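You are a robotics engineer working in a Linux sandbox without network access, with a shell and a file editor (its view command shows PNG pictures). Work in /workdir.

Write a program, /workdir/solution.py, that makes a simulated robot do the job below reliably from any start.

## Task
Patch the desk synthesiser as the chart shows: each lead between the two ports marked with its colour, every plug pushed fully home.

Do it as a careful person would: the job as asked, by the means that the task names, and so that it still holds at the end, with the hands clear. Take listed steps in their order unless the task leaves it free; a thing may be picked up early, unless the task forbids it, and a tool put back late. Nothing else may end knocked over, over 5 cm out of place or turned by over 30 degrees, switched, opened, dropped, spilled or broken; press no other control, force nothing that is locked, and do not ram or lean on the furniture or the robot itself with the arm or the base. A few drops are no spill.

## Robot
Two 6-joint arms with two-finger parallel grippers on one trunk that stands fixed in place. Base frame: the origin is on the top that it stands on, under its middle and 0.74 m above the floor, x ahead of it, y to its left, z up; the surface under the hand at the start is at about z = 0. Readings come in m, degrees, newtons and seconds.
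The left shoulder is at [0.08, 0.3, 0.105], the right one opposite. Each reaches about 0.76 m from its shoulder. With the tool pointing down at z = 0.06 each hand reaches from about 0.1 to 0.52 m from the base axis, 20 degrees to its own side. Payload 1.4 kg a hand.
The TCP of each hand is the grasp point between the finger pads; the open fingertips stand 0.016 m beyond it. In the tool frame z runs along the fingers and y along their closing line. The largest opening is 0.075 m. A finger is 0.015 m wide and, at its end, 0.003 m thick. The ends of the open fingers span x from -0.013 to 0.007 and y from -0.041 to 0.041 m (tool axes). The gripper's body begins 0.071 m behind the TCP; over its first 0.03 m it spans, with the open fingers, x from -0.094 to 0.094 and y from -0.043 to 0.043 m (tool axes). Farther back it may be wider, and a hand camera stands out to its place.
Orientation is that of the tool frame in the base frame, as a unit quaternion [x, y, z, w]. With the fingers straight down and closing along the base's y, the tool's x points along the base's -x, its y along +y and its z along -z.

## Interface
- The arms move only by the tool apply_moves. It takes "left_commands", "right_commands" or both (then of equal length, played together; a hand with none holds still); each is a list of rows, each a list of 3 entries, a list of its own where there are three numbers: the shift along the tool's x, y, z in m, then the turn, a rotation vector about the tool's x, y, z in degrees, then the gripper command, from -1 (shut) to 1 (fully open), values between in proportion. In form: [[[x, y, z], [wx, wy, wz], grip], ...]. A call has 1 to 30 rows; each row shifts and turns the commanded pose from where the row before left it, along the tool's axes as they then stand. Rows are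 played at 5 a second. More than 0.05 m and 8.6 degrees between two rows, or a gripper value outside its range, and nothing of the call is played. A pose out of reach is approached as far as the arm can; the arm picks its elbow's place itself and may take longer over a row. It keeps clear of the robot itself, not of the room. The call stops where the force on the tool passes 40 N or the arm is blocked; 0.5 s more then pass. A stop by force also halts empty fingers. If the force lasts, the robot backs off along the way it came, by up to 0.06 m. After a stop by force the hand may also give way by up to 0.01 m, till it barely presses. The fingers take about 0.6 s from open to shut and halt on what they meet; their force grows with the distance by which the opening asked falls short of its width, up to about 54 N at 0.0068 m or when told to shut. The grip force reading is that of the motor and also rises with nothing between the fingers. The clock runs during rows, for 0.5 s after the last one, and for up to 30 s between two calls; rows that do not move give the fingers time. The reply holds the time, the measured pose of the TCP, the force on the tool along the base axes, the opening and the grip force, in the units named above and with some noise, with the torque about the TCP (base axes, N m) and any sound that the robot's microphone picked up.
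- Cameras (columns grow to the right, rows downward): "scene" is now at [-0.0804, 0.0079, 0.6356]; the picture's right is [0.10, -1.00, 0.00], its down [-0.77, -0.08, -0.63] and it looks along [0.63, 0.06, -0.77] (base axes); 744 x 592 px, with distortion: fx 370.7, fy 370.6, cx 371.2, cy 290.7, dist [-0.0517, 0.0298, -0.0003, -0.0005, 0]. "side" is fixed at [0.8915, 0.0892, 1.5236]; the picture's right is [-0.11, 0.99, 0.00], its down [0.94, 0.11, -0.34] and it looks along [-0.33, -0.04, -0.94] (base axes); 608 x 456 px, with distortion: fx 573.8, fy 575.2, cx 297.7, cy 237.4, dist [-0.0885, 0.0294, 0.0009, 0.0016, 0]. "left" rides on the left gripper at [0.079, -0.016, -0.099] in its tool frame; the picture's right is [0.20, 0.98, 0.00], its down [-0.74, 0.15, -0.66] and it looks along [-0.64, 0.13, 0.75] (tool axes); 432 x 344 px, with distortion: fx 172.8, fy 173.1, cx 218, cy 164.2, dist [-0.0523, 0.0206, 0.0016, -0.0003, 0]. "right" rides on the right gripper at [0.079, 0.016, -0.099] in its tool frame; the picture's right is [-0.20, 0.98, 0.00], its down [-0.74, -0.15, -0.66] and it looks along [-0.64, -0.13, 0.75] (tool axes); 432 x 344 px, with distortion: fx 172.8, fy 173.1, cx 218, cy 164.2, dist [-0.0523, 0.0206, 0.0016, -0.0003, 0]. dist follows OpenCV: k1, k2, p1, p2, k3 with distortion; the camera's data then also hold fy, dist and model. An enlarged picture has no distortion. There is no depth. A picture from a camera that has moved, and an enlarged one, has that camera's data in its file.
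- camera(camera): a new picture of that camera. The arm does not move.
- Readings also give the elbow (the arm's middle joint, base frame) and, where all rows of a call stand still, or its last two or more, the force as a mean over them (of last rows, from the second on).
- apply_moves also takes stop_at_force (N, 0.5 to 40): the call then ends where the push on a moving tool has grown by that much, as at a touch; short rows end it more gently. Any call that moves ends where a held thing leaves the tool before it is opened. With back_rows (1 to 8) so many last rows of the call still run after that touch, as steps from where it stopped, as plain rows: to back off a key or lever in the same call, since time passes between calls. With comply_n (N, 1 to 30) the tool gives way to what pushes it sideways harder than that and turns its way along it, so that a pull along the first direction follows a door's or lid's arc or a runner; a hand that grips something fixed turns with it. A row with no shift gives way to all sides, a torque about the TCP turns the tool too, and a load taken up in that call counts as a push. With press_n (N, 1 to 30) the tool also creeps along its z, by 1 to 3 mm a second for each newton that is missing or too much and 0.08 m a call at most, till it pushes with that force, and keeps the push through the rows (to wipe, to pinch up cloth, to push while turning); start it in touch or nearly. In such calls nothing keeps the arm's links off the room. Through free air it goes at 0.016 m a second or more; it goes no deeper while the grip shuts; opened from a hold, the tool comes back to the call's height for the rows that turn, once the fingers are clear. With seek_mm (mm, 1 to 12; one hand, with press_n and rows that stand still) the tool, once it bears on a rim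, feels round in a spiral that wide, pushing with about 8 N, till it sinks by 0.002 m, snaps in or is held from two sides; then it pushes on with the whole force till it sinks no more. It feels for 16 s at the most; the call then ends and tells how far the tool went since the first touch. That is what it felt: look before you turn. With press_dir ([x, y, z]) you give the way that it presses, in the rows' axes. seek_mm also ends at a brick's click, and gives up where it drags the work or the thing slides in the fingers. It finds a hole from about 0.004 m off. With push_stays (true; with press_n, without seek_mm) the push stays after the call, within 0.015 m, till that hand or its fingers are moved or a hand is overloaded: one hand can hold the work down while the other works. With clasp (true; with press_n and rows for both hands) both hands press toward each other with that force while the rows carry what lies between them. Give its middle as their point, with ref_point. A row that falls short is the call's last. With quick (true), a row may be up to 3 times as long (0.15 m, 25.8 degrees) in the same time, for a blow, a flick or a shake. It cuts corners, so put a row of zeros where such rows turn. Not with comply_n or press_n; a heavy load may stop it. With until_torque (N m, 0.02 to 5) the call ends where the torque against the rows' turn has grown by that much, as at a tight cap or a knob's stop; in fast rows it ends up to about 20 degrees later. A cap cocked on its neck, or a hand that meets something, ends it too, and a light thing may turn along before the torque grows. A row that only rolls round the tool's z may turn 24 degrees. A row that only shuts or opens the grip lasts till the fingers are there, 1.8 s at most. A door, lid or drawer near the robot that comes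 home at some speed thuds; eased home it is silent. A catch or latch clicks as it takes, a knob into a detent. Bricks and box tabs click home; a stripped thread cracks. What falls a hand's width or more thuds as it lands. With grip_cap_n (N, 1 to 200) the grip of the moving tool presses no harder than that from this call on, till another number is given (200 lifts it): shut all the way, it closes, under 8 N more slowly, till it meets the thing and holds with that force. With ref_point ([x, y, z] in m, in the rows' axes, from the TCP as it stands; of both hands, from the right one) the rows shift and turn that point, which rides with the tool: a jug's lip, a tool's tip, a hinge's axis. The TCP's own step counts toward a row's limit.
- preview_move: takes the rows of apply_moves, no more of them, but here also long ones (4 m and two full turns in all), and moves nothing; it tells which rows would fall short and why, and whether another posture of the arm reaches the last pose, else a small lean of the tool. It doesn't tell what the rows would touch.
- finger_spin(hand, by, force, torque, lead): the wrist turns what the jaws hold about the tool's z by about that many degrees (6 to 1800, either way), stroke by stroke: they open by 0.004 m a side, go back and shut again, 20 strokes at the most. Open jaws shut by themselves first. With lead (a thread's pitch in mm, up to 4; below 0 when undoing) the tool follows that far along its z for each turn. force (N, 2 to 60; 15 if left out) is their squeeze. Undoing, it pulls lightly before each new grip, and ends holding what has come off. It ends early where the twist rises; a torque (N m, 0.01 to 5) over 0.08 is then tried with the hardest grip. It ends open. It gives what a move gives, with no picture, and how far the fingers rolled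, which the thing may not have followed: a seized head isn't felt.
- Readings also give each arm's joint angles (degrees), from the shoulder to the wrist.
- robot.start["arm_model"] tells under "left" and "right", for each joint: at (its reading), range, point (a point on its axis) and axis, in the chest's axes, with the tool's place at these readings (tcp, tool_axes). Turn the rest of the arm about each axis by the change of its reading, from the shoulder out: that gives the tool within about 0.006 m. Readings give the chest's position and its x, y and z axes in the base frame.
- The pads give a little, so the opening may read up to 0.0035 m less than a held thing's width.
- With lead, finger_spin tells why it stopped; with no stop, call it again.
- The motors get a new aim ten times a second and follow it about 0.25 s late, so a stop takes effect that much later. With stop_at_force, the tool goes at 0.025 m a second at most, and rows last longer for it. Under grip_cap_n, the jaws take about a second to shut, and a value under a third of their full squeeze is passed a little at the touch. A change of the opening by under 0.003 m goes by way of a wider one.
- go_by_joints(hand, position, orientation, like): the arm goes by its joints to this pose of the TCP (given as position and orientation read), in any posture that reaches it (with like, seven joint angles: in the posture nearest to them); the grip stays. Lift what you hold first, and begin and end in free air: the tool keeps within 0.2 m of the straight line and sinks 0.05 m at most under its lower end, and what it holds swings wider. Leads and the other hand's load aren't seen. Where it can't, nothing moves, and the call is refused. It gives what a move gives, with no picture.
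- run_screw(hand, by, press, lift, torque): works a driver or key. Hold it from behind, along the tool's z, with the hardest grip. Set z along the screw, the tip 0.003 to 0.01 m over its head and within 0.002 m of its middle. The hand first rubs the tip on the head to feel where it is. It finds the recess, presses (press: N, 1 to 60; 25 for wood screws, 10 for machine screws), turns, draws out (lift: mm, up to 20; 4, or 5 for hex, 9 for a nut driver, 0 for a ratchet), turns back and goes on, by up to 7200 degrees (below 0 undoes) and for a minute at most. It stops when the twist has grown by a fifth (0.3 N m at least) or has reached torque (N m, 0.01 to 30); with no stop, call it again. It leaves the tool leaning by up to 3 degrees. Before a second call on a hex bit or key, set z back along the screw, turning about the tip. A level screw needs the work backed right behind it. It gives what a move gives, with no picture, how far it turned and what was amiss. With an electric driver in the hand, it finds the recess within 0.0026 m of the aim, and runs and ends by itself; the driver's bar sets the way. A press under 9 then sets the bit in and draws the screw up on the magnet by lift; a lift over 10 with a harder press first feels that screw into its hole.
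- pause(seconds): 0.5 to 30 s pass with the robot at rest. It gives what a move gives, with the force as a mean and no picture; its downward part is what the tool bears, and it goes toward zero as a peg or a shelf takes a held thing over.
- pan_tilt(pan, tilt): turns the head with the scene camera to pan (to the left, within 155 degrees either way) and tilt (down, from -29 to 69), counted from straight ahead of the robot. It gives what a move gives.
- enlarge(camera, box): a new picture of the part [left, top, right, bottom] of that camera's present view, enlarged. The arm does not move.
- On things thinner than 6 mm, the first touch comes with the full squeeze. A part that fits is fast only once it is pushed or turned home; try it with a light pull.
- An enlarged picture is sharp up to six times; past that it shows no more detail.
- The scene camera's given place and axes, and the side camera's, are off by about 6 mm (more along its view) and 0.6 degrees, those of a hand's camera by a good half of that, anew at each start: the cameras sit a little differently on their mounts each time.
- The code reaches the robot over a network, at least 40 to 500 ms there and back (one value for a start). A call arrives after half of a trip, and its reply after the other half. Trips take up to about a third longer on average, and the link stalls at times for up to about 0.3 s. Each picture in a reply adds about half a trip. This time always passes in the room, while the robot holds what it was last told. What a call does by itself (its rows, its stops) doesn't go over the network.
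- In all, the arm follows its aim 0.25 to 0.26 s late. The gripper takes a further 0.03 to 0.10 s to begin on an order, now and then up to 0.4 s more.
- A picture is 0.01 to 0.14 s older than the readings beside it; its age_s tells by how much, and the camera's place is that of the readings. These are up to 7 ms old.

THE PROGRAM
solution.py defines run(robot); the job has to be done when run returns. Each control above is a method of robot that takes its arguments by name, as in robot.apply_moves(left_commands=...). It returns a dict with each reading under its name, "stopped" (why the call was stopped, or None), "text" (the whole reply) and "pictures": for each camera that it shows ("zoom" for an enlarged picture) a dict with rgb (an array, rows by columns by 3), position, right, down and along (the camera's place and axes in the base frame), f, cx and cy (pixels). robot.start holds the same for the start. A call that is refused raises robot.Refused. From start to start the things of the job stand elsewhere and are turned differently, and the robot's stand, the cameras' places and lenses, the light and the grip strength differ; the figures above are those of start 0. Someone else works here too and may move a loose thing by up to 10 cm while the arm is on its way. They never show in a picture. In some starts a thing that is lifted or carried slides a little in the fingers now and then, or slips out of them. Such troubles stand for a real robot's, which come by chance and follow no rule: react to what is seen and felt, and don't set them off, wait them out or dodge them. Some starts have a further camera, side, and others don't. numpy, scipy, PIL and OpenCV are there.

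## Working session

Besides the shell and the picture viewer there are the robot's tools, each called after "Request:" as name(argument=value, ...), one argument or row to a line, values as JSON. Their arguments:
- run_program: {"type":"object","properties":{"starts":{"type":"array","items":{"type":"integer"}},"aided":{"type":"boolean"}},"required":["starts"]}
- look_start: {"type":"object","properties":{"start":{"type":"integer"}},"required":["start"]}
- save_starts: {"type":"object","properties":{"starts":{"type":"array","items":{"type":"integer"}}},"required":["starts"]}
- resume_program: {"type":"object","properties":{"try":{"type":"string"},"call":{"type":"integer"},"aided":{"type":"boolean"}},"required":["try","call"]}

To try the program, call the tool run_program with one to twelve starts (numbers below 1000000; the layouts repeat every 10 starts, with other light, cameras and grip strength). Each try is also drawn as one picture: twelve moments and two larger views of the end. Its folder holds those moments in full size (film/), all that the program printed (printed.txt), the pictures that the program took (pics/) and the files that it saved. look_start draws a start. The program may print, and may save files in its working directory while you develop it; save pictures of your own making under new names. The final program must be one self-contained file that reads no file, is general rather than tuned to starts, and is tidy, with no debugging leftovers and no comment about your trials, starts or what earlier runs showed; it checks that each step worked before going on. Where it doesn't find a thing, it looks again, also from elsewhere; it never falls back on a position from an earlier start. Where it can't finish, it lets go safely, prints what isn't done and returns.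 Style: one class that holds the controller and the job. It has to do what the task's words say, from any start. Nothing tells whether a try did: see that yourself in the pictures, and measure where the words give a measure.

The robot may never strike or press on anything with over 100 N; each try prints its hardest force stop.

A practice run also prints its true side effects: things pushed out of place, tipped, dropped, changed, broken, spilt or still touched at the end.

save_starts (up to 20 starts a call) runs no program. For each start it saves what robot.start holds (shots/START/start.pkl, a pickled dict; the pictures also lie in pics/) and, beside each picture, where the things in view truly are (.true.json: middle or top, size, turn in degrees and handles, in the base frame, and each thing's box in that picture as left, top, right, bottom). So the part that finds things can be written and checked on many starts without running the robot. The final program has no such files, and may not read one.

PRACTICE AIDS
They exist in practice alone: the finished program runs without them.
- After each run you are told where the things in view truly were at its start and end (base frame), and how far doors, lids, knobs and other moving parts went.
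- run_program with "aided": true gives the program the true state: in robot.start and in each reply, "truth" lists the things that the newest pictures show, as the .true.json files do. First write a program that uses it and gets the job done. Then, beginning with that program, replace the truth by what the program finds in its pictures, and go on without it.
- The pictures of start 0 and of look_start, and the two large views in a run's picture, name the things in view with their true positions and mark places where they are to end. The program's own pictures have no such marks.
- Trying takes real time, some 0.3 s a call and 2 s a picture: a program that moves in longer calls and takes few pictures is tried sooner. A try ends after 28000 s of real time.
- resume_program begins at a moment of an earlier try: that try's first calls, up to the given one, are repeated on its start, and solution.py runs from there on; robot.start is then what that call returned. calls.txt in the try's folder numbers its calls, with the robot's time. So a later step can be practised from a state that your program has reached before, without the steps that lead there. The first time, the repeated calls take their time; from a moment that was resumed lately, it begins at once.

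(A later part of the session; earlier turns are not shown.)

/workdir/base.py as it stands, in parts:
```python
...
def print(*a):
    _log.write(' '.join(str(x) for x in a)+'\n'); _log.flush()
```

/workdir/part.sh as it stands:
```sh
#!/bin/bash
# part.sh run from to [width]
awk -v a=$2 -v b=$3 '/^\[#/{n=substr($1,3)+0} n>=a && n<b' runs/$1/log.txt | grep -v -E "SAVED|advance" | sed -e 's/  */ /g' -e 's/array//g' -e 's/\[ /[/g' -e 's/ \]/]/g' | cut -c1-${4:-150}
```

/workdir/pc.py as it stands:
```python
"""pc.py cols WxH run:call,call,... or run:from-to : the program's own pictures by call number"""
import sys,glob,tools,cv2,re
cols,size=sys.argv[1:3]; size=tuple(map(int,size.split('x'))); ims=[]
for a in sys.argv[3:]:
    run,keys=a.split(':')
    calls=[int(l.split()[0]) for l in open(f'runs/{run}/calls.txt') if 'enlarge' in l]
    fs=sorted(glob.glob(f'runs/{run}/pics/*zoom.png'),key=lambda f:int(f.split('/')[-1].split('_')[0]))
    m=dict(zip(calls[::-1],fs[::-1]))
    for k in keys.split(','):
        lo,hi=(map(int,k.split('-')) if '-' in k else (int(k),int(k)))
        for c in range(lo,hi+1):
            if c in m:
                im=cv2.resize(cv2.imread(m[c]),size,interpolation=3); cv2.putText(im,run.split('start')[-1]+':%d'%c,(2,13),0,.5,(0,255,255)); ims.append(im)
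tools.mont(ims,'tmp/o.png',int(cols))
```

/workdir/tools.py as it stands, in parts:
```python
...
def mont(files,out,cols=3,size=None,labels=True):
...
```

View /workdir/tmp/o.png

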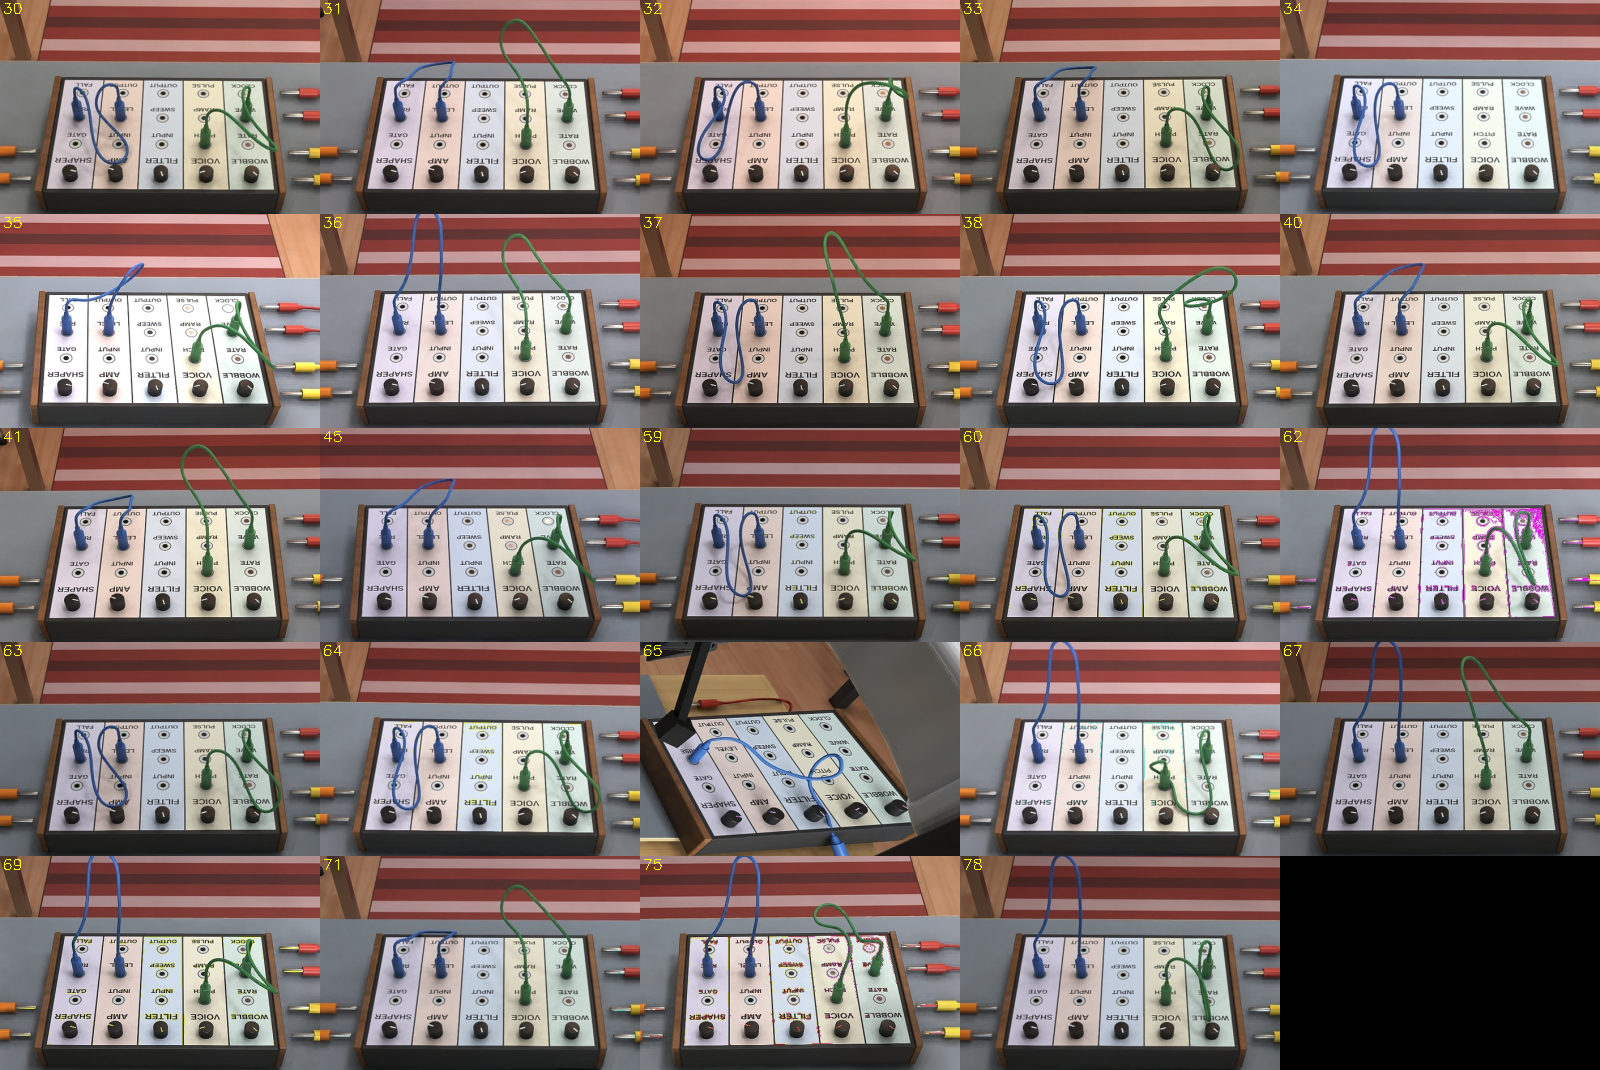

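```bash
cd /workdir; cat src/c_vision.py; sed -n 1,75p src/d_plugs.py
```

```text
    # Cameras

    @staticmethod
    def camera_pose(picture):
        axes = np.array([picture["right"], picture["down"], picture["along"]]).T
        return pose(picture["position"], Rotation.from_matrix(axes).as_matrix())

    def camera_frame(self, camera):
        if camera == "scene":
            return self.scene_fix @ self.camera_pose(self.lenses["scene"])
        arm = self.arms[camera]
        return self.tool(arm) @ arm.mount @ twist(arm.errors[12:])

    def look(self, camera, targets, margin=0.02):
        """An enlarged view of one or more places, as far as the camera takes them in."""
        lens, frame = self.lenses[camera], self.camera_frame(camera)
        whole = SimpleNamespace(frame=frame, f=lens["f"], centre=[lens["cx"], lens["cy"]])
        full = np.array(lens["rgb"].shape[1::-1])
        rim = np.reshape(targets, (-1, 1, 3)) + margin * np.r_[frame[:3, :2].T, -frame[:3, :2].T]
        rim = np.clip(project(whole, rim.reshape(-1, 3)), 0, full)
        half = full / 2 * np.clip((np.ptp(rim, axis=0) / full).max(), 1 / 7, 1)
        middle = np.clip((rim.min(0) + rim.max(0)) / 2, half, full - half)
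        box = np.r_[middle - half, middle + half].round().astype(int).tolist()
        picture = self.robot.enlarge(camera=camera, box=box)["pictures"]["zoom"]
        return SimpleNamespace(camera=camera, frame=frame, rgb=picture["rgb"].astype(np.float32) / self.whites[camera],
                               f=picture["f"], centre=np.array([picture["cx"], picture["cy"]]), layers={},
                               hands=[(arm, self.tool(arm), self.opening(arm)) for arm in self.arms.values()])

    def balance(self, view):
        """Learns a camera's colour cast from the panel, whose pale columns add up to grey."""
        pale = sample(view, view.rgb, out_of(self.synth, PORTS + 0.018 * Y))
        cast = pale[pale.min(1) >= 0.6 * pale.min(1).max()].mean(0)
        self.whites[view.camera] *= cast / cast.mean()

    # Panel and chart

    @staticmethod
    def ink(view, frame, middle, half, step):
        """A face-on map of the dark print round a point of a plane."""
        xs, ys = (np.arange(-round(h / step), round(h / step) + 1) * step for h in half)
        points = out_of(frame, grid(xs, ys, [0])[:, :, 0] + middle)
        shown = in_picture(view, points)
        grey = sample(view, view.rgb, points).mean(-1)
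        paper = cv2.morphologyEx(grey, cv2.MORPH_CLOSE, np.ones((int(0.011 / step) | 1,) * 2))
        return (paper - grey) / (paper + 0.08) * shown

    @staticmethod
    def ring(step, radius, hole):
        reach = round(0.0108 / step)
        r = norm(grid(*[np.arange(-reach, reach + 1) * step] * 2))
        soft = max(0.0006, 0.8 * step)
        return (0.8 * ramp(hole - r, -soft / 2, soft / 2) + 0.6 * np.exp(-((r - radius) / soft) ** 2)).astype("f4")

    @staticmethod
    def best_shift(responses, spots, step):
        """Where a pattern of spots meets the most response, each in its map: mean and shift."""
        total = sum(np.roll(response, -(spot[:2] / step).round().astype(int), (0, 1))
                    for response, spot in zip(responses, spots)) / len(spots)
        index = np.unravel_index(total.argmax(), total.shape)
        return total.max(), np.append((index - (np.array(total.shape) - 1) / 2) * step, 0)

    @staticmethod
    def widened(response):
        return cv2.GaussianBlur(cv2.dilate(np.maximum(response, 0) ** 2, np.ones((7, 7))), (0, 0), 1.5)

    def search_panel(self, view, guess, reach, turns):
        """The pose near the guess at which the panel's marks show best in this view."""
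        ink, responses = self.ink(view, guess, 0, (reach + 0.09, reach + 0.14), 0.0008), []
        for _, pattern in self.marks:
            pattern = cv2.GaussianBlur(pattern, (3, 3), 0)[::2, ::2]
            padded = np.pad(ink, [(size // 2, (size - 1) // 2) for size in pattern.shape])
            responses.append(self.widened(cv2.matchTemplate(padded, pattern, cv2.TM_CCOEFF_NORMED)))
        spots = np.array([middle for middle, _ in self.marks])
        fits = [(*self.best_shift(responses, spots @ turn(Z, yaw).T, 0.0008), yaw) for yaw in turns]
        _, shift, yaw = max(fits, key=lambda fit: fit[0])
        return guess @ pose(shift, turn(Z, yaw))

    def match_marks(self, view, synth, reach, least=0.66):
        """The panel's marks that show within reach of where they should, and their pixels."""
        step, found, pixels = 0.0004, [], []
        for middle, pattern in self.marks:
            half = (np.array(pattern.shape) // 2) * step
            if not in_picture(view, out_of(synth, middle + grid([-1, 1], [-1, 1], [0]) * [*half, 0] * 0.7)).all():
                continue
            match = cv2.matchTemplate(self.ink(view, synth, middle, half + reach, step), pattern, cv2.TM_CCOEFF_NORMED)
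            i, j = np.unravel_index(match.argmax(), match.shape)
            if match[i, j] < least or not (0 < i < len(match) - 1 and 0 < j < match.shape[1] - 1):
                continue
            fine = [(a - c) / min(2 * (a - 2 * b + c), -1e-9)
                    for a, b, c in (match[i - 1:i + 2, j], match[i, j - 1:j + 2])]
            shift = (np.add((i, j), fine) - (np.array(match.shape) - 1) / 2) * step
            found.append(middle)
            pixels.append(project(view, out_of(synth, middle + [*shift, 0])))
        return np.reshape(found, (-1, 3)), np.reshape(pixels, (-1, 2))

    def register(self, view, slack=0.003):
        """Corrects the view's pose by the marks on the panel; returns how many of them agree."""
        first, motion = view.frame, np.zeros(6)
        spread = np.repeat([slack, 3 * slack], 3)

        def misses(motion):
            view.frame = first @ twist(motion * spread)
            return np.r_[(project(view, out_of(self.synth, found)) - pixels).ravel() / 0.4, motion]

        for reach in (0.014, 0.003):
            found, pixels = self.match_marks(view, self.synth, reach)
            for loss in ("soft_l1", "cauchy"):
                motion = least_squares(misses, motion, loss=loss, f_scale=1.5, max_nfev=40).x
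            agreeing = (norm(misses(motion)[:-6].reshape(-1, 2)) < 3).sum()
        if agreeing < 2:
            view.frame = first
        return agreeing

    def find_panel(self):
        """Finds the synthesiser, corrects the head camera by it and learns its lettering."""
        ahead = pose([0.43, 0, PANEL_Z])
        for pan, tilt in ((0, 55), (-20, 50), (20, 50), (0, 40)):
            self.reading = self.robot.pan_tilt(pan=pan, tilt=tilt)
            self.lenses["scene"] = self.robot.camera(camera="scene")["pictures"]["scene"]
            view = self.look("scene", ahead[:3, 3], 0.28)
            self.marks = [(port, self.ring(0.0004, 0.0081, 0.0038)) for port in PORTS]
            self.synth = self.search_panel(view, ahead, 0.2, np.arange(-40, 41, 2) * DEG)
            view = self.look("scene", self.synth[:3, 3], 0.13)
            if self.follow_panel(view, self.synth) and self.register(view) >= 12:
                self.scene_fix = view.frame @ np.linalg.inv(self.camera_pose(self.lenses["scene"]))
                for label in np.r_[PORTS + 0.0175 * X, PORTS[::3] - 0.027 * X]:
                    self.marks.append((label, self.ink(view, self.synth, label, (0.0072, 0.018), 0.0004)))
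                self.mat = self.synth
                return self.balance(view)
        raise Setback("the synthesiser was not found")

    def follow_panel(self, view, guess):
        """Slides and turns the synthesiser's pose on the desk till it fits a head camera view."""
        found, pixels = self.match_marks(view, guess, 0.008)
        if len(found) < 5:
            return False

        def moved(slide):
            return guess @ pose([*slide[:2], 0], turn(Z, slide[2]))

        fit = least_squares(lambda slide: (project(view, out_of(moved(slide), found)) - pixels).ravel(),
                            np.zeros(3), loss="soft_l1")
        if np.median(abs(fit.fun)) > 4:
            return False
        self.synth = moved(fit.x)
        return True

    def track_panel(self):
        """Checks where the synthesiser stands now."""
        view = self.look("scene", self.synth[:3, 3], 0.13)
        if not self.follow_panel(view, self.synth):
            guess = self.search_panel(self.look("scene", self.synth[:3, 3], 0.25), self.synth, 0.13, np.arange(-30, 31, 2) * DEG)
            view = self.look("scene", guess[:3, 3], 0.13)
            if not self.follow_panel(view, guess):
                raise Setback("the synthesiser's ports do not show")
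        for plug in self.plugs:
            if plug.port is not None:
                plug.point = np.append(self.hole(plug.port)[:2], plug.point[2])

    def panel_moved(self):
        """Whether the synthesiser has left the place where it was last seen."""
        before = out_of(self.synth, PORTS)
        try:
            self.track_panel()
        except Setback:
            return True
        return norm(out_of(self.synth, PORTS) - before).max() > 0.003

    def hole(self, port):
        return out_of(self.synth, PORTS[port])

    def learn_errors(self, arm, view):
        """Refits the arm's errors to all camera poses that the panel has shown so far."""
        arm.sightings.append((self.joints(arm), view.frame))
        joints, frames = map(np.array, zip(*arm.sightings))
        spread = np.repeat([2 * DEG, 0.009, 0.002, 0.003, 0.005, 0.4 * DEG], [9, 2, 1, 2, 1, 3])
        probes = np.array([[0, 0, 0.04, 1], [0.06, 0, 0.16, 1], [-0.06, 0, 0.16, 1], [0, -0.08, 0.16, 1]]).T

        def misses(errors):
            cameras = self.true_pose(arm, joints, errors * spread) @ arm.mount @ twist((errors * spread)[12:])
            return np.r_[((cameras - frames) @ probes)[:, :3].ravel() / 0.0007, errors]

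        arm.errors = least_squares(misses, arm.errors / spread, loss="soft_l1", f_scale=2).x * spread

    def read_chart(self, view):
        """Finds the chart in a view and notes the colour that it gives each port."""
        step, fits = 0.001, []
        for x, yaw in itertools.product(np.arange(0.2, 0.33, 0.012), np.arange(-12, 13, 3) * DEG):
            sheet = pose([x, 0, 0], turn(Z, yaw) @ SHEET_AXES) @ pose([-0.15, 0, 0])
            response = self.widened(self.dot_response(view, sheet, (0.15, 0.32), step))
            score, shift = self.best_shift(itertools.repeat(response), SHEET_DOTS + 0.15 * X, step)
            fits.append((score - abs(shift[0]), sheet @ pose(shift + 0.15 * X)))
        sheet = max(fits, key=lambda fit: fit[0])[1]
        spots, scores = [], []
        for spot in SHEET_DOTS:
            response = self.dot_response(view, sheet @ pose(spot), (0.018, 0.018), step / 2)
            index = np.unravel_index(response.argmax(), response.shape)
            spots.append(spot + np.append(np.subtract(index, len(response) // 2) * step / 2, 0))
            scores.append(response.max())
        pixels = project(view, out_of(sheet, np.array(spots)))

        def standing(place):
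            return pose([*place[:2], 0], turn(Z, place[2]) @ SHEET_AXES)

        fit = least_squares(lambda place: (project(view, out_of(standing(place), SHEET_DOTS)) - pixels).ravel(),
                            [*sheet[:2, 3], 0], loss="soft_l1")
        if min(scores[:15]) < 0.3 or np.median(abs(fit.fun)) > 2.5:
            return False
        patch = grid([-1, 0, 1], [-1, 0, 1], [0]).reshape(-1, 3) * 0.003
        spots = np.array(spots)[:, None] + patch
        fill = np.median(sample(view, view.rgb, out_of(sheet, spots)), 1)
        beside = np.concatenate([spots + 0.018 * Y, spots - 0.018 * Y], 1)
        paper = np.percentile(sample(view, view.rgb, out_of(sheet, beside)).mean(-1), 70, axis=1)
        likeness = np.array([self.colour_map(fill[None], colour, 2)[0] for colour in COLOURS])
        likeness[-1] *= ramp(fill.mean(1) / (paper + 0.001), 0.8, 1.2)
        rows, ports = linear_sum_assignment(np.repeat(likeness[:, :15], 2, 0), maximize=True)
        if likeness[rows // 2, ports].min() < 0.1:
            return False
        self.chart = standing(fit.x)
        self.wanted = dict(zip(COLOURS, ports.reshape(-1, 2).tolist()))
        return True

    def trace_chart(self):
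        """Corrects the chart's place by the bright ends of its top edge, which the upper arms pass closely."""
        along = np.linspace(0.16, 0.26, 20)
        edge = grid([-0.307], np.r_[along, -along], [-0.002]).reshape(-1, 3)
        view = self.look("scene", out_of(self.chart, edge), 0.04)
        tries = grid(*[np.arange(-20, 21) * 0.0015] * 2, np.arange(-8, 9) * 0.5 * DEG).reshape(-1, 3)
        sheets = pose(self.chart[:3, 3] + tries * [1, 1, 0], turn(Z, tries[:, 2]) @ self.chart[:3, :3])
        points = edge @ np.swapaxes(sheets[:, :3, :3], 1, 2) + sheets[:, None, :3, 3]
        before, on, behind = (sample(view, view.rgb, points + x * X).min(-1) for x in (-0.008, 0, 0.008))
        scores = np.maximum(on - np.maximum(before, behind), 0) @ np.sign(0.21 - abs(edge[:, 1]))
        self.chart = sheets[np.argmax(scores - 10 * norm(tries * [1, 1, 0.2]))]

    @staticmethod
    def dot_response(view, sheet, half, step):
        """A face-on map of how much each place of the sheet looks like the middle of a dot."""
        xs, ys = (np.arange(-round(h / step), round(h / step) + 1) * step for h in half)
        image = sample(view, view.rgb, out_of(sheet, grid(xs, ys, [0])[:, :, 0])).min(-1)
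        down, across = np.gradient(cv2.GaussianBlur(image, (0, 0), 0.0006 / step))
        slope = (down + 1j * across) ** 2
        slope /= abs(slope) + (12 * step) ** 2
        offsets = grid(*[np.arange(-round(0.012 / step), round(0.012 / step) + 1) * step] * 2) @ [1, 1j]
        rim = np.exp(-((abs(offsets) - 0.0085) / 0.0016) ** 2)
        rim = rim / rim.sum() * np.exp(2j * np.angle(offsets))
        return sum(cv2.matchTemplate(part(slope).astype("f4"), part(rim).astype("f4"), cv2.TM_CCORR)
                   for part in (np.real, np.imag))

    # Seeing plugs

    @staticmethod
    def colour_map(rgb, colour, leeway=1):
        """How much each pixel looks like the lead's colour, from 0 to 1."""
        hue, saturation, value = cv2.split(cv2.cvtColor(rgb, cv2.COLOR_RGB2HSV))
        if COLOURS[colour] is None:
            return ramp(saturation, 0.36, 0.2) * ramp(value, 0.15, 0.7)
        middle, spread, least = COLOURS[colour]
        off = abs((hue - middle + 180) % 360 - 180) / spread
        return ramp(off, 1.3 * leeway, 0.7 / leeway) * ramp(saturation, least - 0.08, least + 0.1) * ramp(value, 0.05, 0.14)

    def layers(self, view, colour, blur):
        """The view's colours and its likeness to the lead, blurred by so many pixels."""
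        key = colour, max(round(2 * np.log2(blur)), -1)
        if key not in view.layers:
            layers = np.dstack([np.sqrt(view.rgb), self.colour_map(view.rgb, colour)]).astype(np.float32)
            view.layers[key] = cv2.GaussianBlur(layers, (0, 0), 2 ** (key[1] / 2))
        return view.layers[key]

    @staticmethod
    def outline(points, axes, eye):
        """Samples of plugs' outlines as seen from the eye: place, outward direction, station."""
        sides = ([(t, BODY_RADIUS) for t in np.linspace(-0.002, 0.002 - BODY, 8)]
                 + [(t, SHAFT_RADIUS) for t in np.linspace(0.006, SHAFT - 0.003, 7)]
                 + [(-0.033, 0.00375), (-0.036, 0.0033)])
        rims = ([(-0.0001, 0.0068, a, 1) for a in (35, 50, 130, 145)]
                + [(0.0001 - BODY, 0.0068, a, -1) for a in (30, 40, 140, 150)]
                + [(SHAFT - 0.0029, SHAFT_RADIUS, a, 1) for a in range(45, 136, 15)])
        station, radius, angle, end = np.array([(*side, a, 0) for side in sides for a in (0, 180)] + rims).T
        axes = axes[..., None, :]
        middles = points[..., None, :] + station[:, None] * axes
        ray = unit(eye - middles)
        across = unit(np.cross(axes, ray))
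        depth = np.cross(across, axes) * -np.sign(dot(ray, axes) * end)[..., None]
        cos, sin = np.cos(angle * DEG)[:, None], np.sin(angle * DEG)[:, None]
        lengthwise = np.cross(ray, across) * end[:, None]
        rounded = station[:, None] > 0
        outward = unit(across * cos * np.where(rounded, 1, abs(dot(ray, axes))[..., None] + 1e-6) + lengthwise * sin)
        return middles + radius[:, None] * np.where(rounded, outward, across * cos + depth * sin), outward, station

    def hidden(self, view, points):
        """Which points a hand, an arm, the synthesiser or the picture's edge hides."""
        eye = view.frame[:3, 3]
        steps = np.cumsum(np.linspace(0.001, 0.008, 20) if view.camera in HANDS else np.linspace(0.001, 0.028, 32))
        sight = points[..., None, :] + unit(eye - points)[..., None, :] * steps[:, None]
        blocked = box_distance(into(self.synth, sight), [-0.128, -0.16, -0.05], [0.08, 0.16, 0]) < 0
        for arm, tool, opening in view.hands:
            x, y, z = np.moveaxis(into(tool, sight), -1, 0)
            back, out = 0.018 - z, abs(y) - opening / 2
            within = (back > 0) & (back < 0.18) & (x < 0.008) & (x > np.maximum(-0.009 - 1.2 * back, -0.096))
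            blocked |= within & np.where(back < 0.075, (out > -0.0008) & (out < 0.005 + 0.35 * back), abs(y) < 0.045)
            if view.camera != arm.hand:
                links = self.chain(arm, self.solve(arm, tool))[1][1:5]
                for start, end in zip(links, links[1:]):
                    blocked |= line_distance(sight, start, end) < 0.035
        return blocked.any(-1) | ~in_picture(view, points)

    def edge_strength(self, colour, inner, outer, station):
        """How much pairs of samples just inside and outside an outline speak for it."""
        contrast = norm(inner[..., :3] - outer[..., :3])
        likeness = inner[..., 3] * (1 - (0.8 if COLOURS[colour] else 0.2) * outer[..., 3])
        metal = 1 - inner[..., 3] * (0.8 if COLOURS[colour] else 0)
        return contrast / (contrast + 0.06) * np.where(station > 0, metal, likeness)

    def edge_samples(self, view, colour, points, axes, gap):
        """Samples at a gap inside and outside the outlines of supposed plugs, and their stations."""
        places, outward, station = self.outline(points, axes, view.frame[:3, 3])
        layers = self.layers(view, colour, 0.45 * gap * view.f / max(into(view.frame, points)[..., 2].mean(), 0.05))
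        shown = in_picture(view, places + 2 * gap * outward)[..., None]
        return *(sample(view, layers, places + side * gap * outward) * shown for side in (-1, 1)), station

    def plug_scores(self, view, colour, points, axes, gap):
        """The edge strength along the outlines of supposed plugs, with gap as the tolerance.
```

```bash
cd /workdir; f() { ./part.sh $1 $2 $3 260 | grep -E "seek|hanging|catch" | sed -E 's/hanging \[([0-9]+), [0-9]+\] c \[[^]]*\] ax (\[[^]]*\]).*sc ([0-9. ]*)\[\((.*)\)\] off/\1 \2 \3 \4/' | cut -c1-110; }; f 037_start71 769 857; f 037_start65 520 580;  f 037_start65 821 884 | head -12; f 037_start67 1405 1463 | head -12
```

```text
[#769 t1246 r2659] catch right white@[0.4475 0.5376 0.007] ax [0.87 -0.49 -0.] port None [0.385 -0.0268 0.25]
 seek [772, 773] True [17. -22. -1.] [0. -0. -1.] [([0.402, -0.047, 0.257], 3)]
 775 [0.04 -0.01 -1.] 0.66 0.72  [0.402, -0.051, 0.257], 3 [-14. 42. 10.]
 778 [0.04 0.02 -1.] 0.71 0.71  [0.398, -0.041, 0.256], 2 [-9. 52. 9.]
 781 [0.04 0.02 -1.] 0.60 0.71  [0.394, -0.046, 0.256], 1 [-6. 48. 7.]
 784 [0.05 -0.01 -1.] 0.62 0.75  [0.408, -0.05, 0.256], 4 [-11. 42. 9.]
 787 [0.04 -0.03 -1.] 0.65 0.61  [0.398, -0.057, 0.256], 3 [-4. 35. 4.]
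 790 [0.05 -0.02 -1.] 0.56 0.73  [0.407, -0.054, 0.256], 4 [-13. 39. 10.]
 793 [0.08 0.02 -1.] 0.55 0.59  [0.407, -0.041, 0.256], 4 [-18. 52. 16.]
 796 [0.02 0.03 -1.] 0.58 0.71  [0.394, -0.042, 0.255], 2 [-6. 50. 6.]
 799 [0.05 0.03 -1.] 0.66 0.64  [0.402, -0.039, 0.255], 3 [-17. 53. 12.]
 802 [0.04 -0. -1.] 0.52 0.70  [0.409, -0.048, 0.255], 4 [-19. 43. 17.]
 805 [0.01 0.01 -1.] 0.52 0.70  [0.392, -0.05, 0.255], 1 [-2. 42. -5.]
 808 [0.06 0.03 -1.] 0.68 0.62  [0.404, -0.04, 0.255], 3 [-16. 52. 12.]
 811 [0. -0. -1.] 0.56 0.69  [0.393, -0.056, 0.255], 2 [-2. 38. -4.]
 814 [0.06 -0.02 -1.] 0.73 0.75  [0.404, -0.053, 0.255], 3 [-4. 38. 8.]
 817 [0.06 -0.03 -1.] 0.70 0.64  [0.398, -0.058, 0.255], 3 [-5. 34. 6.]
 822 [0.05 -0.02 -1.] 0.66 0.69  [0.403, -0.054, 0.255], 3 [-5. 3. 6.]
[#826 t1421 r3079] SETBACK the hanging white plug does not keep still
[#830 t1427 r3091] catch right white@[0.3957 -0.0572 0.2495] ax [0.05 -0.02 -1.] port None [0.385 -0.0268 0.25
 seek [833, 834] True [1. -29. 7.] [0. -0. -1.] [([0.406, -0.052, 0.255], 3)]
 836 [0.06 0.01 -1.] 0.60 0.63  [0.404, -0.046, 0.255], 3 [3. 54. 3.]
 839 [0.04 0.01 -1.] 0.80 0.74  [0.402, -0.048, 0.255], 3 [5. 52. -2.]
 842 [0.04 0.01 -1.] 0.80 0.75  [0.402, -0.048, 0.255], 3 [6. 52. -2.]
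 847 [0.04 0.01 -1.] 0.48 0.75  [0.402, -0.046, 0.254], 3 [-0. -1. 3.]
[#520 t687 r1757] catch left green@None ax [-0. -0. -1.] port None [0.385 -0.0348 0.25]
 seek [523, 524] True [41. 41. 7.] [0.39 0.39 -0.83] [([0.429, -0.003, 0.263], 30)]
 526 [0.45 0.39 -0.8] 0.17 0.50  [0.424, -0.025, 0.262], 28 [7. 65. -6.]
 529 [0.45 0.39 -0.8] 0.30 0.50  [0.427, -0.012, 0.263], 30 [5. 60. -5.]
 532 [0.46 0.39 -0.8] 0.33 0.46  [0.428, -0.004, 0.263], 30 [4. 53. -4.]
 535 [0.46 0.39 -0.8] 0.33 0.46  [0.428, -0.004, 0.263], 30 [4. 53. -4.]
 538 [0.46 0.39 -0.8] 0.33 0.45  [0.428, -0.004, 0.263], 30 [4. 52. -4.]
 hanging [543, 544] None
 546 [0.47 0.39 -0.79] 0.17 0.60  [0.426, -0.029, 0.262], 30 [9. -14. 7.]
 hanging [549, 550] None
 hanging [552, 553] None
 hanging [555, 556] None
 558 [0.49 0.39 -0.78] 0.16 0.63  [0.426, -0.03, 0.262], 30 [9. -16. 8.]
 562 [0.54 0.39 -0.75] 0.22 0.53  [0.423, -0.017, 0.262], 29 [-6. -16. -4.]
 hanging [566, 567] None
 569 [0.56 0.39 -0.73] 0.14 0.50  [0.423, -0.006, 0.263], 30 [-12. -10. -11.]
 hanging [573, 574] None
 576 [0.58 0.39 -0.71] 0.14 0.37  [0.423, -0.006, 0.263], 30 [2. -13. -9.]
[#821 t1198 r3080] catch left green@[0.4216 -0.039 0.2702] ax [0.38 0.34 -0.86] port None [0.385 -0.0348 0.25]
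 seek [824, 825] False [26. 37. 11.] [0.4 0.27 -0.87] [([0.434, 0.008, 0.264], 29)]
 seek [828, 829] True [40. 15. 3.] [0.39 0.32 -0.86] [([0.424, -0.018, 0.261], 24)]
 831 [0.38 0.31 -0.87] 0.35 0.55  [0.427, -0.011, 0.261], 26 [5. 37. -0.]
 834 [0.38 0.31 -0.87] 0.36 0.55  [0.427, -0.009, 0.261], 26 [4. 38. -1.]
 837 [0.38 0.31 -0.87] 0.36 0.52  [0.427, -0.009, 0.261], 26 [4. 38. -1.]
 842 [0.37 0.31 -0.87] 0.19 0.61  [0.427, -0.032, 0.26], 25 [8. -10. 1.]
 845 [0.39 0.31 -0.87] 0.17 0.66  [0.427, -0.031, 0.26], 25 [3. -8. 10.]
 849 [0.39 0.32 -0.86] 0.19 0.59  [0.434, -0.027, 0.26], 27 [-3. -12. -1.]
 853 [0.4 0.23 -0.89] 0.56 0.74  [0.422, -0.011, 0.26], 27 [-36. -4. -13.]
 hanging [856, 857] None
 hanging [859, 860] None
[#1405 t2044 r4377] catch left green@[0.4186 0.0392 0.2692] ax [0.09 0.31 -0.95] port None [0.385 0.0094 0.25]
 seek [1408, 1409] True [26. 36. 19.] [0.26 0.27 -0.93] [([0.429, 0.05, 0.273], 18)]
 1411 [0.17 0.24 -0.95] 0.63 0.72  [0.426, 0.049, 0.273], 17 [2. 44. 0.]
 1416 [0.13 0.27 -0.96] 0.56 0.73  [0.438, 0.035, 0.276], 18 [5. 9. 5.]
 1419 [0.12 0.27 -0.96] 0.59 0.73  [0.438, 0.034, 0.276], 17 [6. 10. 5.]
 1423 [0.11 0.28 -0.95] 0.51 0.71  [0.453, 0.025, 0.278], 18 [15. 5. 5.]
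 1426 [0.11 0.28 -0.95] 0.56 0.69  [0.453, 0.025, 0.278], 18 [15. 5. 5.]
 hanging [1430, 1431] None
 hanging [1433, 1434] None
 hanging [1436, 1437] None
 hanging [1439, 1440] None
 hanging [1442, 1443] None
```

```bash
cd /workdir; python3 - <<'E'
import cv2,tools
ims=[cv2.resize(cv2.imread(f),(800,600)) for f in ('runs/037_start67/film/09_1514s.png','runs/037_start67/film/10_1863s.png')]
print(cv2.imread('runs/037_start67/film/09_1514s.png').shape)
tools.mont(ims,'tmp/o.png',2)
E
```

```text
(400, 640, 3)
```

View /workdir/tmp/o.png

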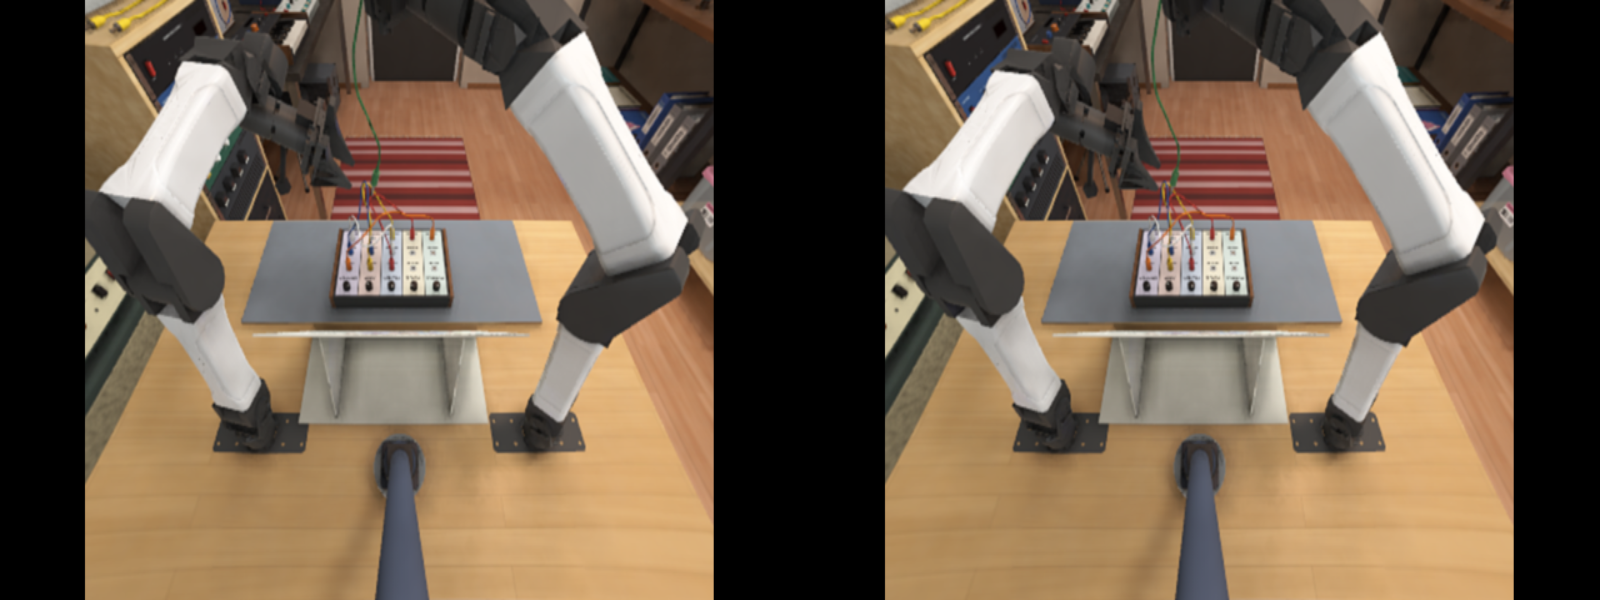

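```bash
cd /workdir; ./part.sh 037_start75 318 365 130 | grep -v -E "steer|reg |fit"; ./part.sh 037_start75 812 877 130 | grep -v -E "steer|reg |fit|glide"
```

```text
[#318 t445 r896] enter left 3
 glide 319 l z 251 lag [-0.6 -0.1 0.1 -1.2 0.5 -0.4] F [-0.7, 1.5, -1.2] held
 glide 321 l z 131 lag [-0.3 0.7 0.6 -1. 0.2 -0.] F [0.5, -0.9, 1.2] held
 held [-1.8 -1.1 11.3] slant 58.7 skew -1.4 ('miss', ([1.7, 18.5, 26.9])) q [-45. 30. 61. 43. -33. 35.]
 held [-1.6 -1.2 10.3] slant 58.8 skew -1.4 ('miss', ([-2.3, 1.6, 5.9])) q [-44. 28. 73. 24. -40. 31.]
 dip True
[#339 t465 r965] push left [0.4104 -0.1313 0.055]
 bear 340 1 tip [409.9 -131.2 -8.4] F [2.0, -3.1, 0.3]
 bear 341 2 tip [409.3 -132.3 -9.6] F [-0.5, 0.1, 2.3]
 bear 342 3.5 tip [408.1 -133.6 -11.] F [-1.9, 2.0, 2.2]
 bear 343 5 tip [410.1 -133. -15.3] F [2.1, -3.0, 2.4]
 bear 344 0 tip [409.9 -134.6 -15.7] F [0.1, -0.5, 0.9]
[#344 t470 r983] regrip left
[#344 t470 r983] let_go left
 fingers 345 (np.float64(0.024),) 0.0234 0.0
 glide 346 l z 114 lag [0.3 -0.7 -0.8 0.5 -0.4 0.5] F [-1.8, 0.5, -2.6] free
[#346 t472 r992] rise left
 glide 347 l z 138 lag [0.3 -0.5 -1.3 0.9 -0.3 0.2] F [1.5, -1.8, -1.6] free
 glide 349 l z 175 lag [0.2 -0.2 -1.3 0.5 -0.2 0.1] F [-2.3, 1.0, -2.6] free
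 glide 351 l z 223 lag [0.1 1. -1.2 0.8 -0.2 0.1] F [-6.6, 5.2, -5.0] free
 glide 353 l z 248 lag [0.3 0.5 -1.7 0.1 -0.4 0.2] F [-8.0, 5.5, -7.0] free
 glide 355 l z 254 lag [0.3 -0.3 -1.7 -2. -1. 0.1] F [-8.2, 8.4, -10.3] free
 glide 357 l z 272 lag [0.3 -0.9 -0.1 -0. -0.4 0.2] F [-0.6, 1.9, -3.5] free
 travel 358 left [0. -12. 82. 70. 0. 0.] span 0.000 open 0.0234
 gauge 360 green 3 False h 4.8 sc 0.08 [([0.407, -0.142, 0.083], 12)]
[#360 t485 r1035] hang right [0.385 -0.0235 0.25]
[#362 t498 r1067] catch left green@None ax [-0. -0. -1.] port None [0.385 -0.0235 0.25]
 travel 363 left [-14. 4. 58. 85. -59. 66.] span 0.000 open 0.0697
 seek [365, 366] True [-12. 34. -15.] [-0.12 0.27 -0.96] [([0.371, -0.007, 0.249], 2)]
 glide 367 l z 260 lag [-0.3 0.8 -0.2 -0.4 0.4 -0.4] F [-4.0, 2.5, -2.2] free
 hanging [368, 369] c [0.3781 0.0003 0.2396] ax [-0.06 0.26 -0.96] tilt 16 dr [-0.1 0.1 -0.1] sc 0.31 0.55 [([0.374, -0.012, 0.248
 hanging [371, 372] c [0.3777 0.0031 0.2398] ax [-0.05 0.27 -0.96] tilt 16 dr [0.4 1.4 0.6] sc 0.38 0.55 [([0.373, -0.008, 0.248],
 hanging [374, 375] c [0.377 0.0061 0.2404] ax [-0.06 0.28 -0.96] tilt 17 dr [0.4 0.9 0.4] sc 0.38 0.55 [([0.371, -0.005, 0.248], 
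 hanging [377, 378] c [0.3769 0.0077 0.2402] ax [-0.06 0.32 -0.95] tilt 19 dr [0.1 0.9 0.2] sc 0.37 0.65 [([0.371, -0.005, 0.248],
 glide 379 l z 261 lag [-0.2 0.4 -0.2 -0.1 0.3 -0.3] F [-5.2, 3.9, -5.3] free
 hanging [382, 383] c [0.3781 0.0103 0.2428] ax [-0.05 0.31 -0.95] tilt 18 dr [0.5 -0.9 1.1] sc 0.25 0.52 [([0.373, -0.011, 0.248]
 fingers 384 (0,) 0.013 60.1
 held [-2. -1.5 14.6] slant 51.0 skew -1.4 q [-35. 16. 47. 79. -39. 41.]
[#812 t1007 r2522] enter left 6
 held [-0.6 -1.1 17.9] slant 43.1 skew -1.3 ('miss', ([-2.6, -0.2, 17.6])) q [-43. 27. 61. 53. -27. 36.]
 held [1. -1.5 15.4] slant 43.1 skew -1.1 ('miss', ([1.8, 4.1, 7.1])) q [-42. 25. 67. 47. -28. 36.]
 dip True
[#828 t1022 r2579] push left [0.4095 -0.0733 0.055]
 bear 829 1 tip [407.4 -70.5 -11.6] F [1.5, -1.4, 1.7]
 bear 830 2 tip [407.7 -70.2 -12.2] F [4.5, -2.7, 4.9]
 bear 831 3.5 tip [406.4 -71. -12.7] F [2.8, -1.5, 6.5]
 bear 832 5 tip [407.6 -69.6 -13.4] F [2.3, -1.7, 8.8]
 bear 833 7 tip [406.6 -70.2 -14.] F [1.6, -2.4, 9.9]
 bear 834 9 tip [406.8 -69.6 -14.9] F [0.5, -1.5, 11.6]
 bear 835 11 tip [406.3 -69.9 -15.5] F [1.8, -2.2, 13.7]
 bear 836 13 tip [403.7 -70.1 -16.4] F [-1.4, 1.1, 13.3]
 bear 837 15 tip [404.1 -68.9 -17.7] F [-1.2, 0.8, 16.7]
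 bear 838 17 tip [402.6 -69.2 -18.4] F [-3.4, 3.3, 18.1]
 bear 839 19 tip [402.5 -68.5 -19.4] F [-1.6, 0.7, 20.3]
 bear 840 21 tip [402.1 -66.8 -21.7] F [-1.5, 1.1, 22.8]
 bear 841 0 tip [408.9 -70.5 -11.7] F [1.8, -0.5, 2.1]
[#841 t1034 r2615] regrip left
 fingers 842 (0.022,) 0.0217 0.0
 fingers 845 (0,) 0.0126 60.2
[#845 t1038 r2626] push left [0.4095 -0.0733 0.055]
 bear 846 1 tip [410.3 -74.3 -12.7] F [-0.4, 1.2, 1.1]
 bear 847 2 tip [410. -74.3 -13.] F [4.2, -1.6, 5.0]
 bear 848 3.5 tip [411.4 -72.7 -14.3] F [-4.2, 4.1, 1.4]
 bear 849 5 tip [410.7 -73. -15.4] F [-2.7, 2.6, 3.0]
 bear 850 7 tip [410. -73.4 -16.4] F [3.8, -0.8, 9.0]
 bear 851 9 tip [409.3 -73.4 -17.2] F [1.3, -0.9, 9.3]
 bear 852 11 tip [411.2 -70.5 -18.6] F [-3.2, 2.5, 8.7]
 bear 853 13 tip [409.5 -71.4 -19.3] F [0.8, -1.3, 14.9]
 bear 854 15 tip [409. -70.6 -20.2] F [0.0, -0.1, 15.2]
 bear 855 17 tip [409.5 -70. -21.2] F [0.7, 0.4, 19.3]
 bear 856 19 tip [405.9 -70.6 -23.5] F [-0.3, 1.0, 19.6]
 bear 857 21 tip [405.2 -70.6 -24.6] F [-1.2, 1.6, 22.0]
 bear 858 0 tip [412.5 -73. -15.] F [0.9, 0.1, 1.6]
[#858 t1050 r2665] let_go left
 fingers 859 (np.float64(0.024),) 0.0245 0.3
[#860 t1053 r2674] rise left
 travel 872 left [0. -12. 82. 70. 0. 0.] span 0.000 open 0.0245
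 gauge 874 red 6 False h -2.0 sc 0.00 [([0.379, -0.1, 0.088], 12)]
[#874 t1064 r2713] hang right [0.385 -0.0235 0.25]
[#876 t1077 r2751] catch left red@None ax [-0. -0. -1.] port None [0.385 -0.0235 0.25]
 travel 877 left [-14. 4. 58. 85. -59. 66.] span 0.000 open 0.0696
 seek [879, 880] False [9. 1. -15.] [0.01 0.14 -0.99] [([0.385, 0.025, 0.255], 6)]
 travel 881 left [-15. -3. 59. 86. -59. 63.] span 0.000 open 0.0696
 seek [883, 884] True [3. 25. -3.] [-0. -0. -1.] [([0.384, 0.002, 0.252], 3)]
 hanging [886, 887] c [0.393 -0.0039 0.2491] ax [0.04 -0.01 -1.] tilt 2 dr [-0.8 0. -0.8] sc 0.25 0.64 [([0.385, -0.011, 0.251], 3
 hanging [889, 890] c [0.3926 -0.0046 0.2494] ax [0.04 -0.02 -1.] tilt 2 dr [-0.5 0. -0.4] sc 0.25 0.64 [([0.385, -0.011, 0.251], 
 hanging [892, 893] c [0.3927 -0.0044 0.2492] ax [0.04 -0.02 -1.] tilt 2 dr [-0.6 0. -0.6] sc 0.25 0.66 [([0.385, -0.011, 0.251], 
 hanging [897, 898] c [0.3951 -0.0045 0.247] ax [0.04 -0.02 -1.] tilt 3 dr [-2.4 3.1 -2.8] sc 0.68 0.77 [([0.385, -0.011, 0.251], 
 fingers 899 (0,) 0.0123 60.0
 held [-4.2 0.2 20.8] slant 54.9 skew -2.2 q [-31. 11. 61. 62. -49. 44.]
```

```bash
cd /workdir; python3 pc.py 5 320x260 037_start75:330-336,350,354,356,358,360,361,826-832,862,868,874
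```

```text
(no output)
```

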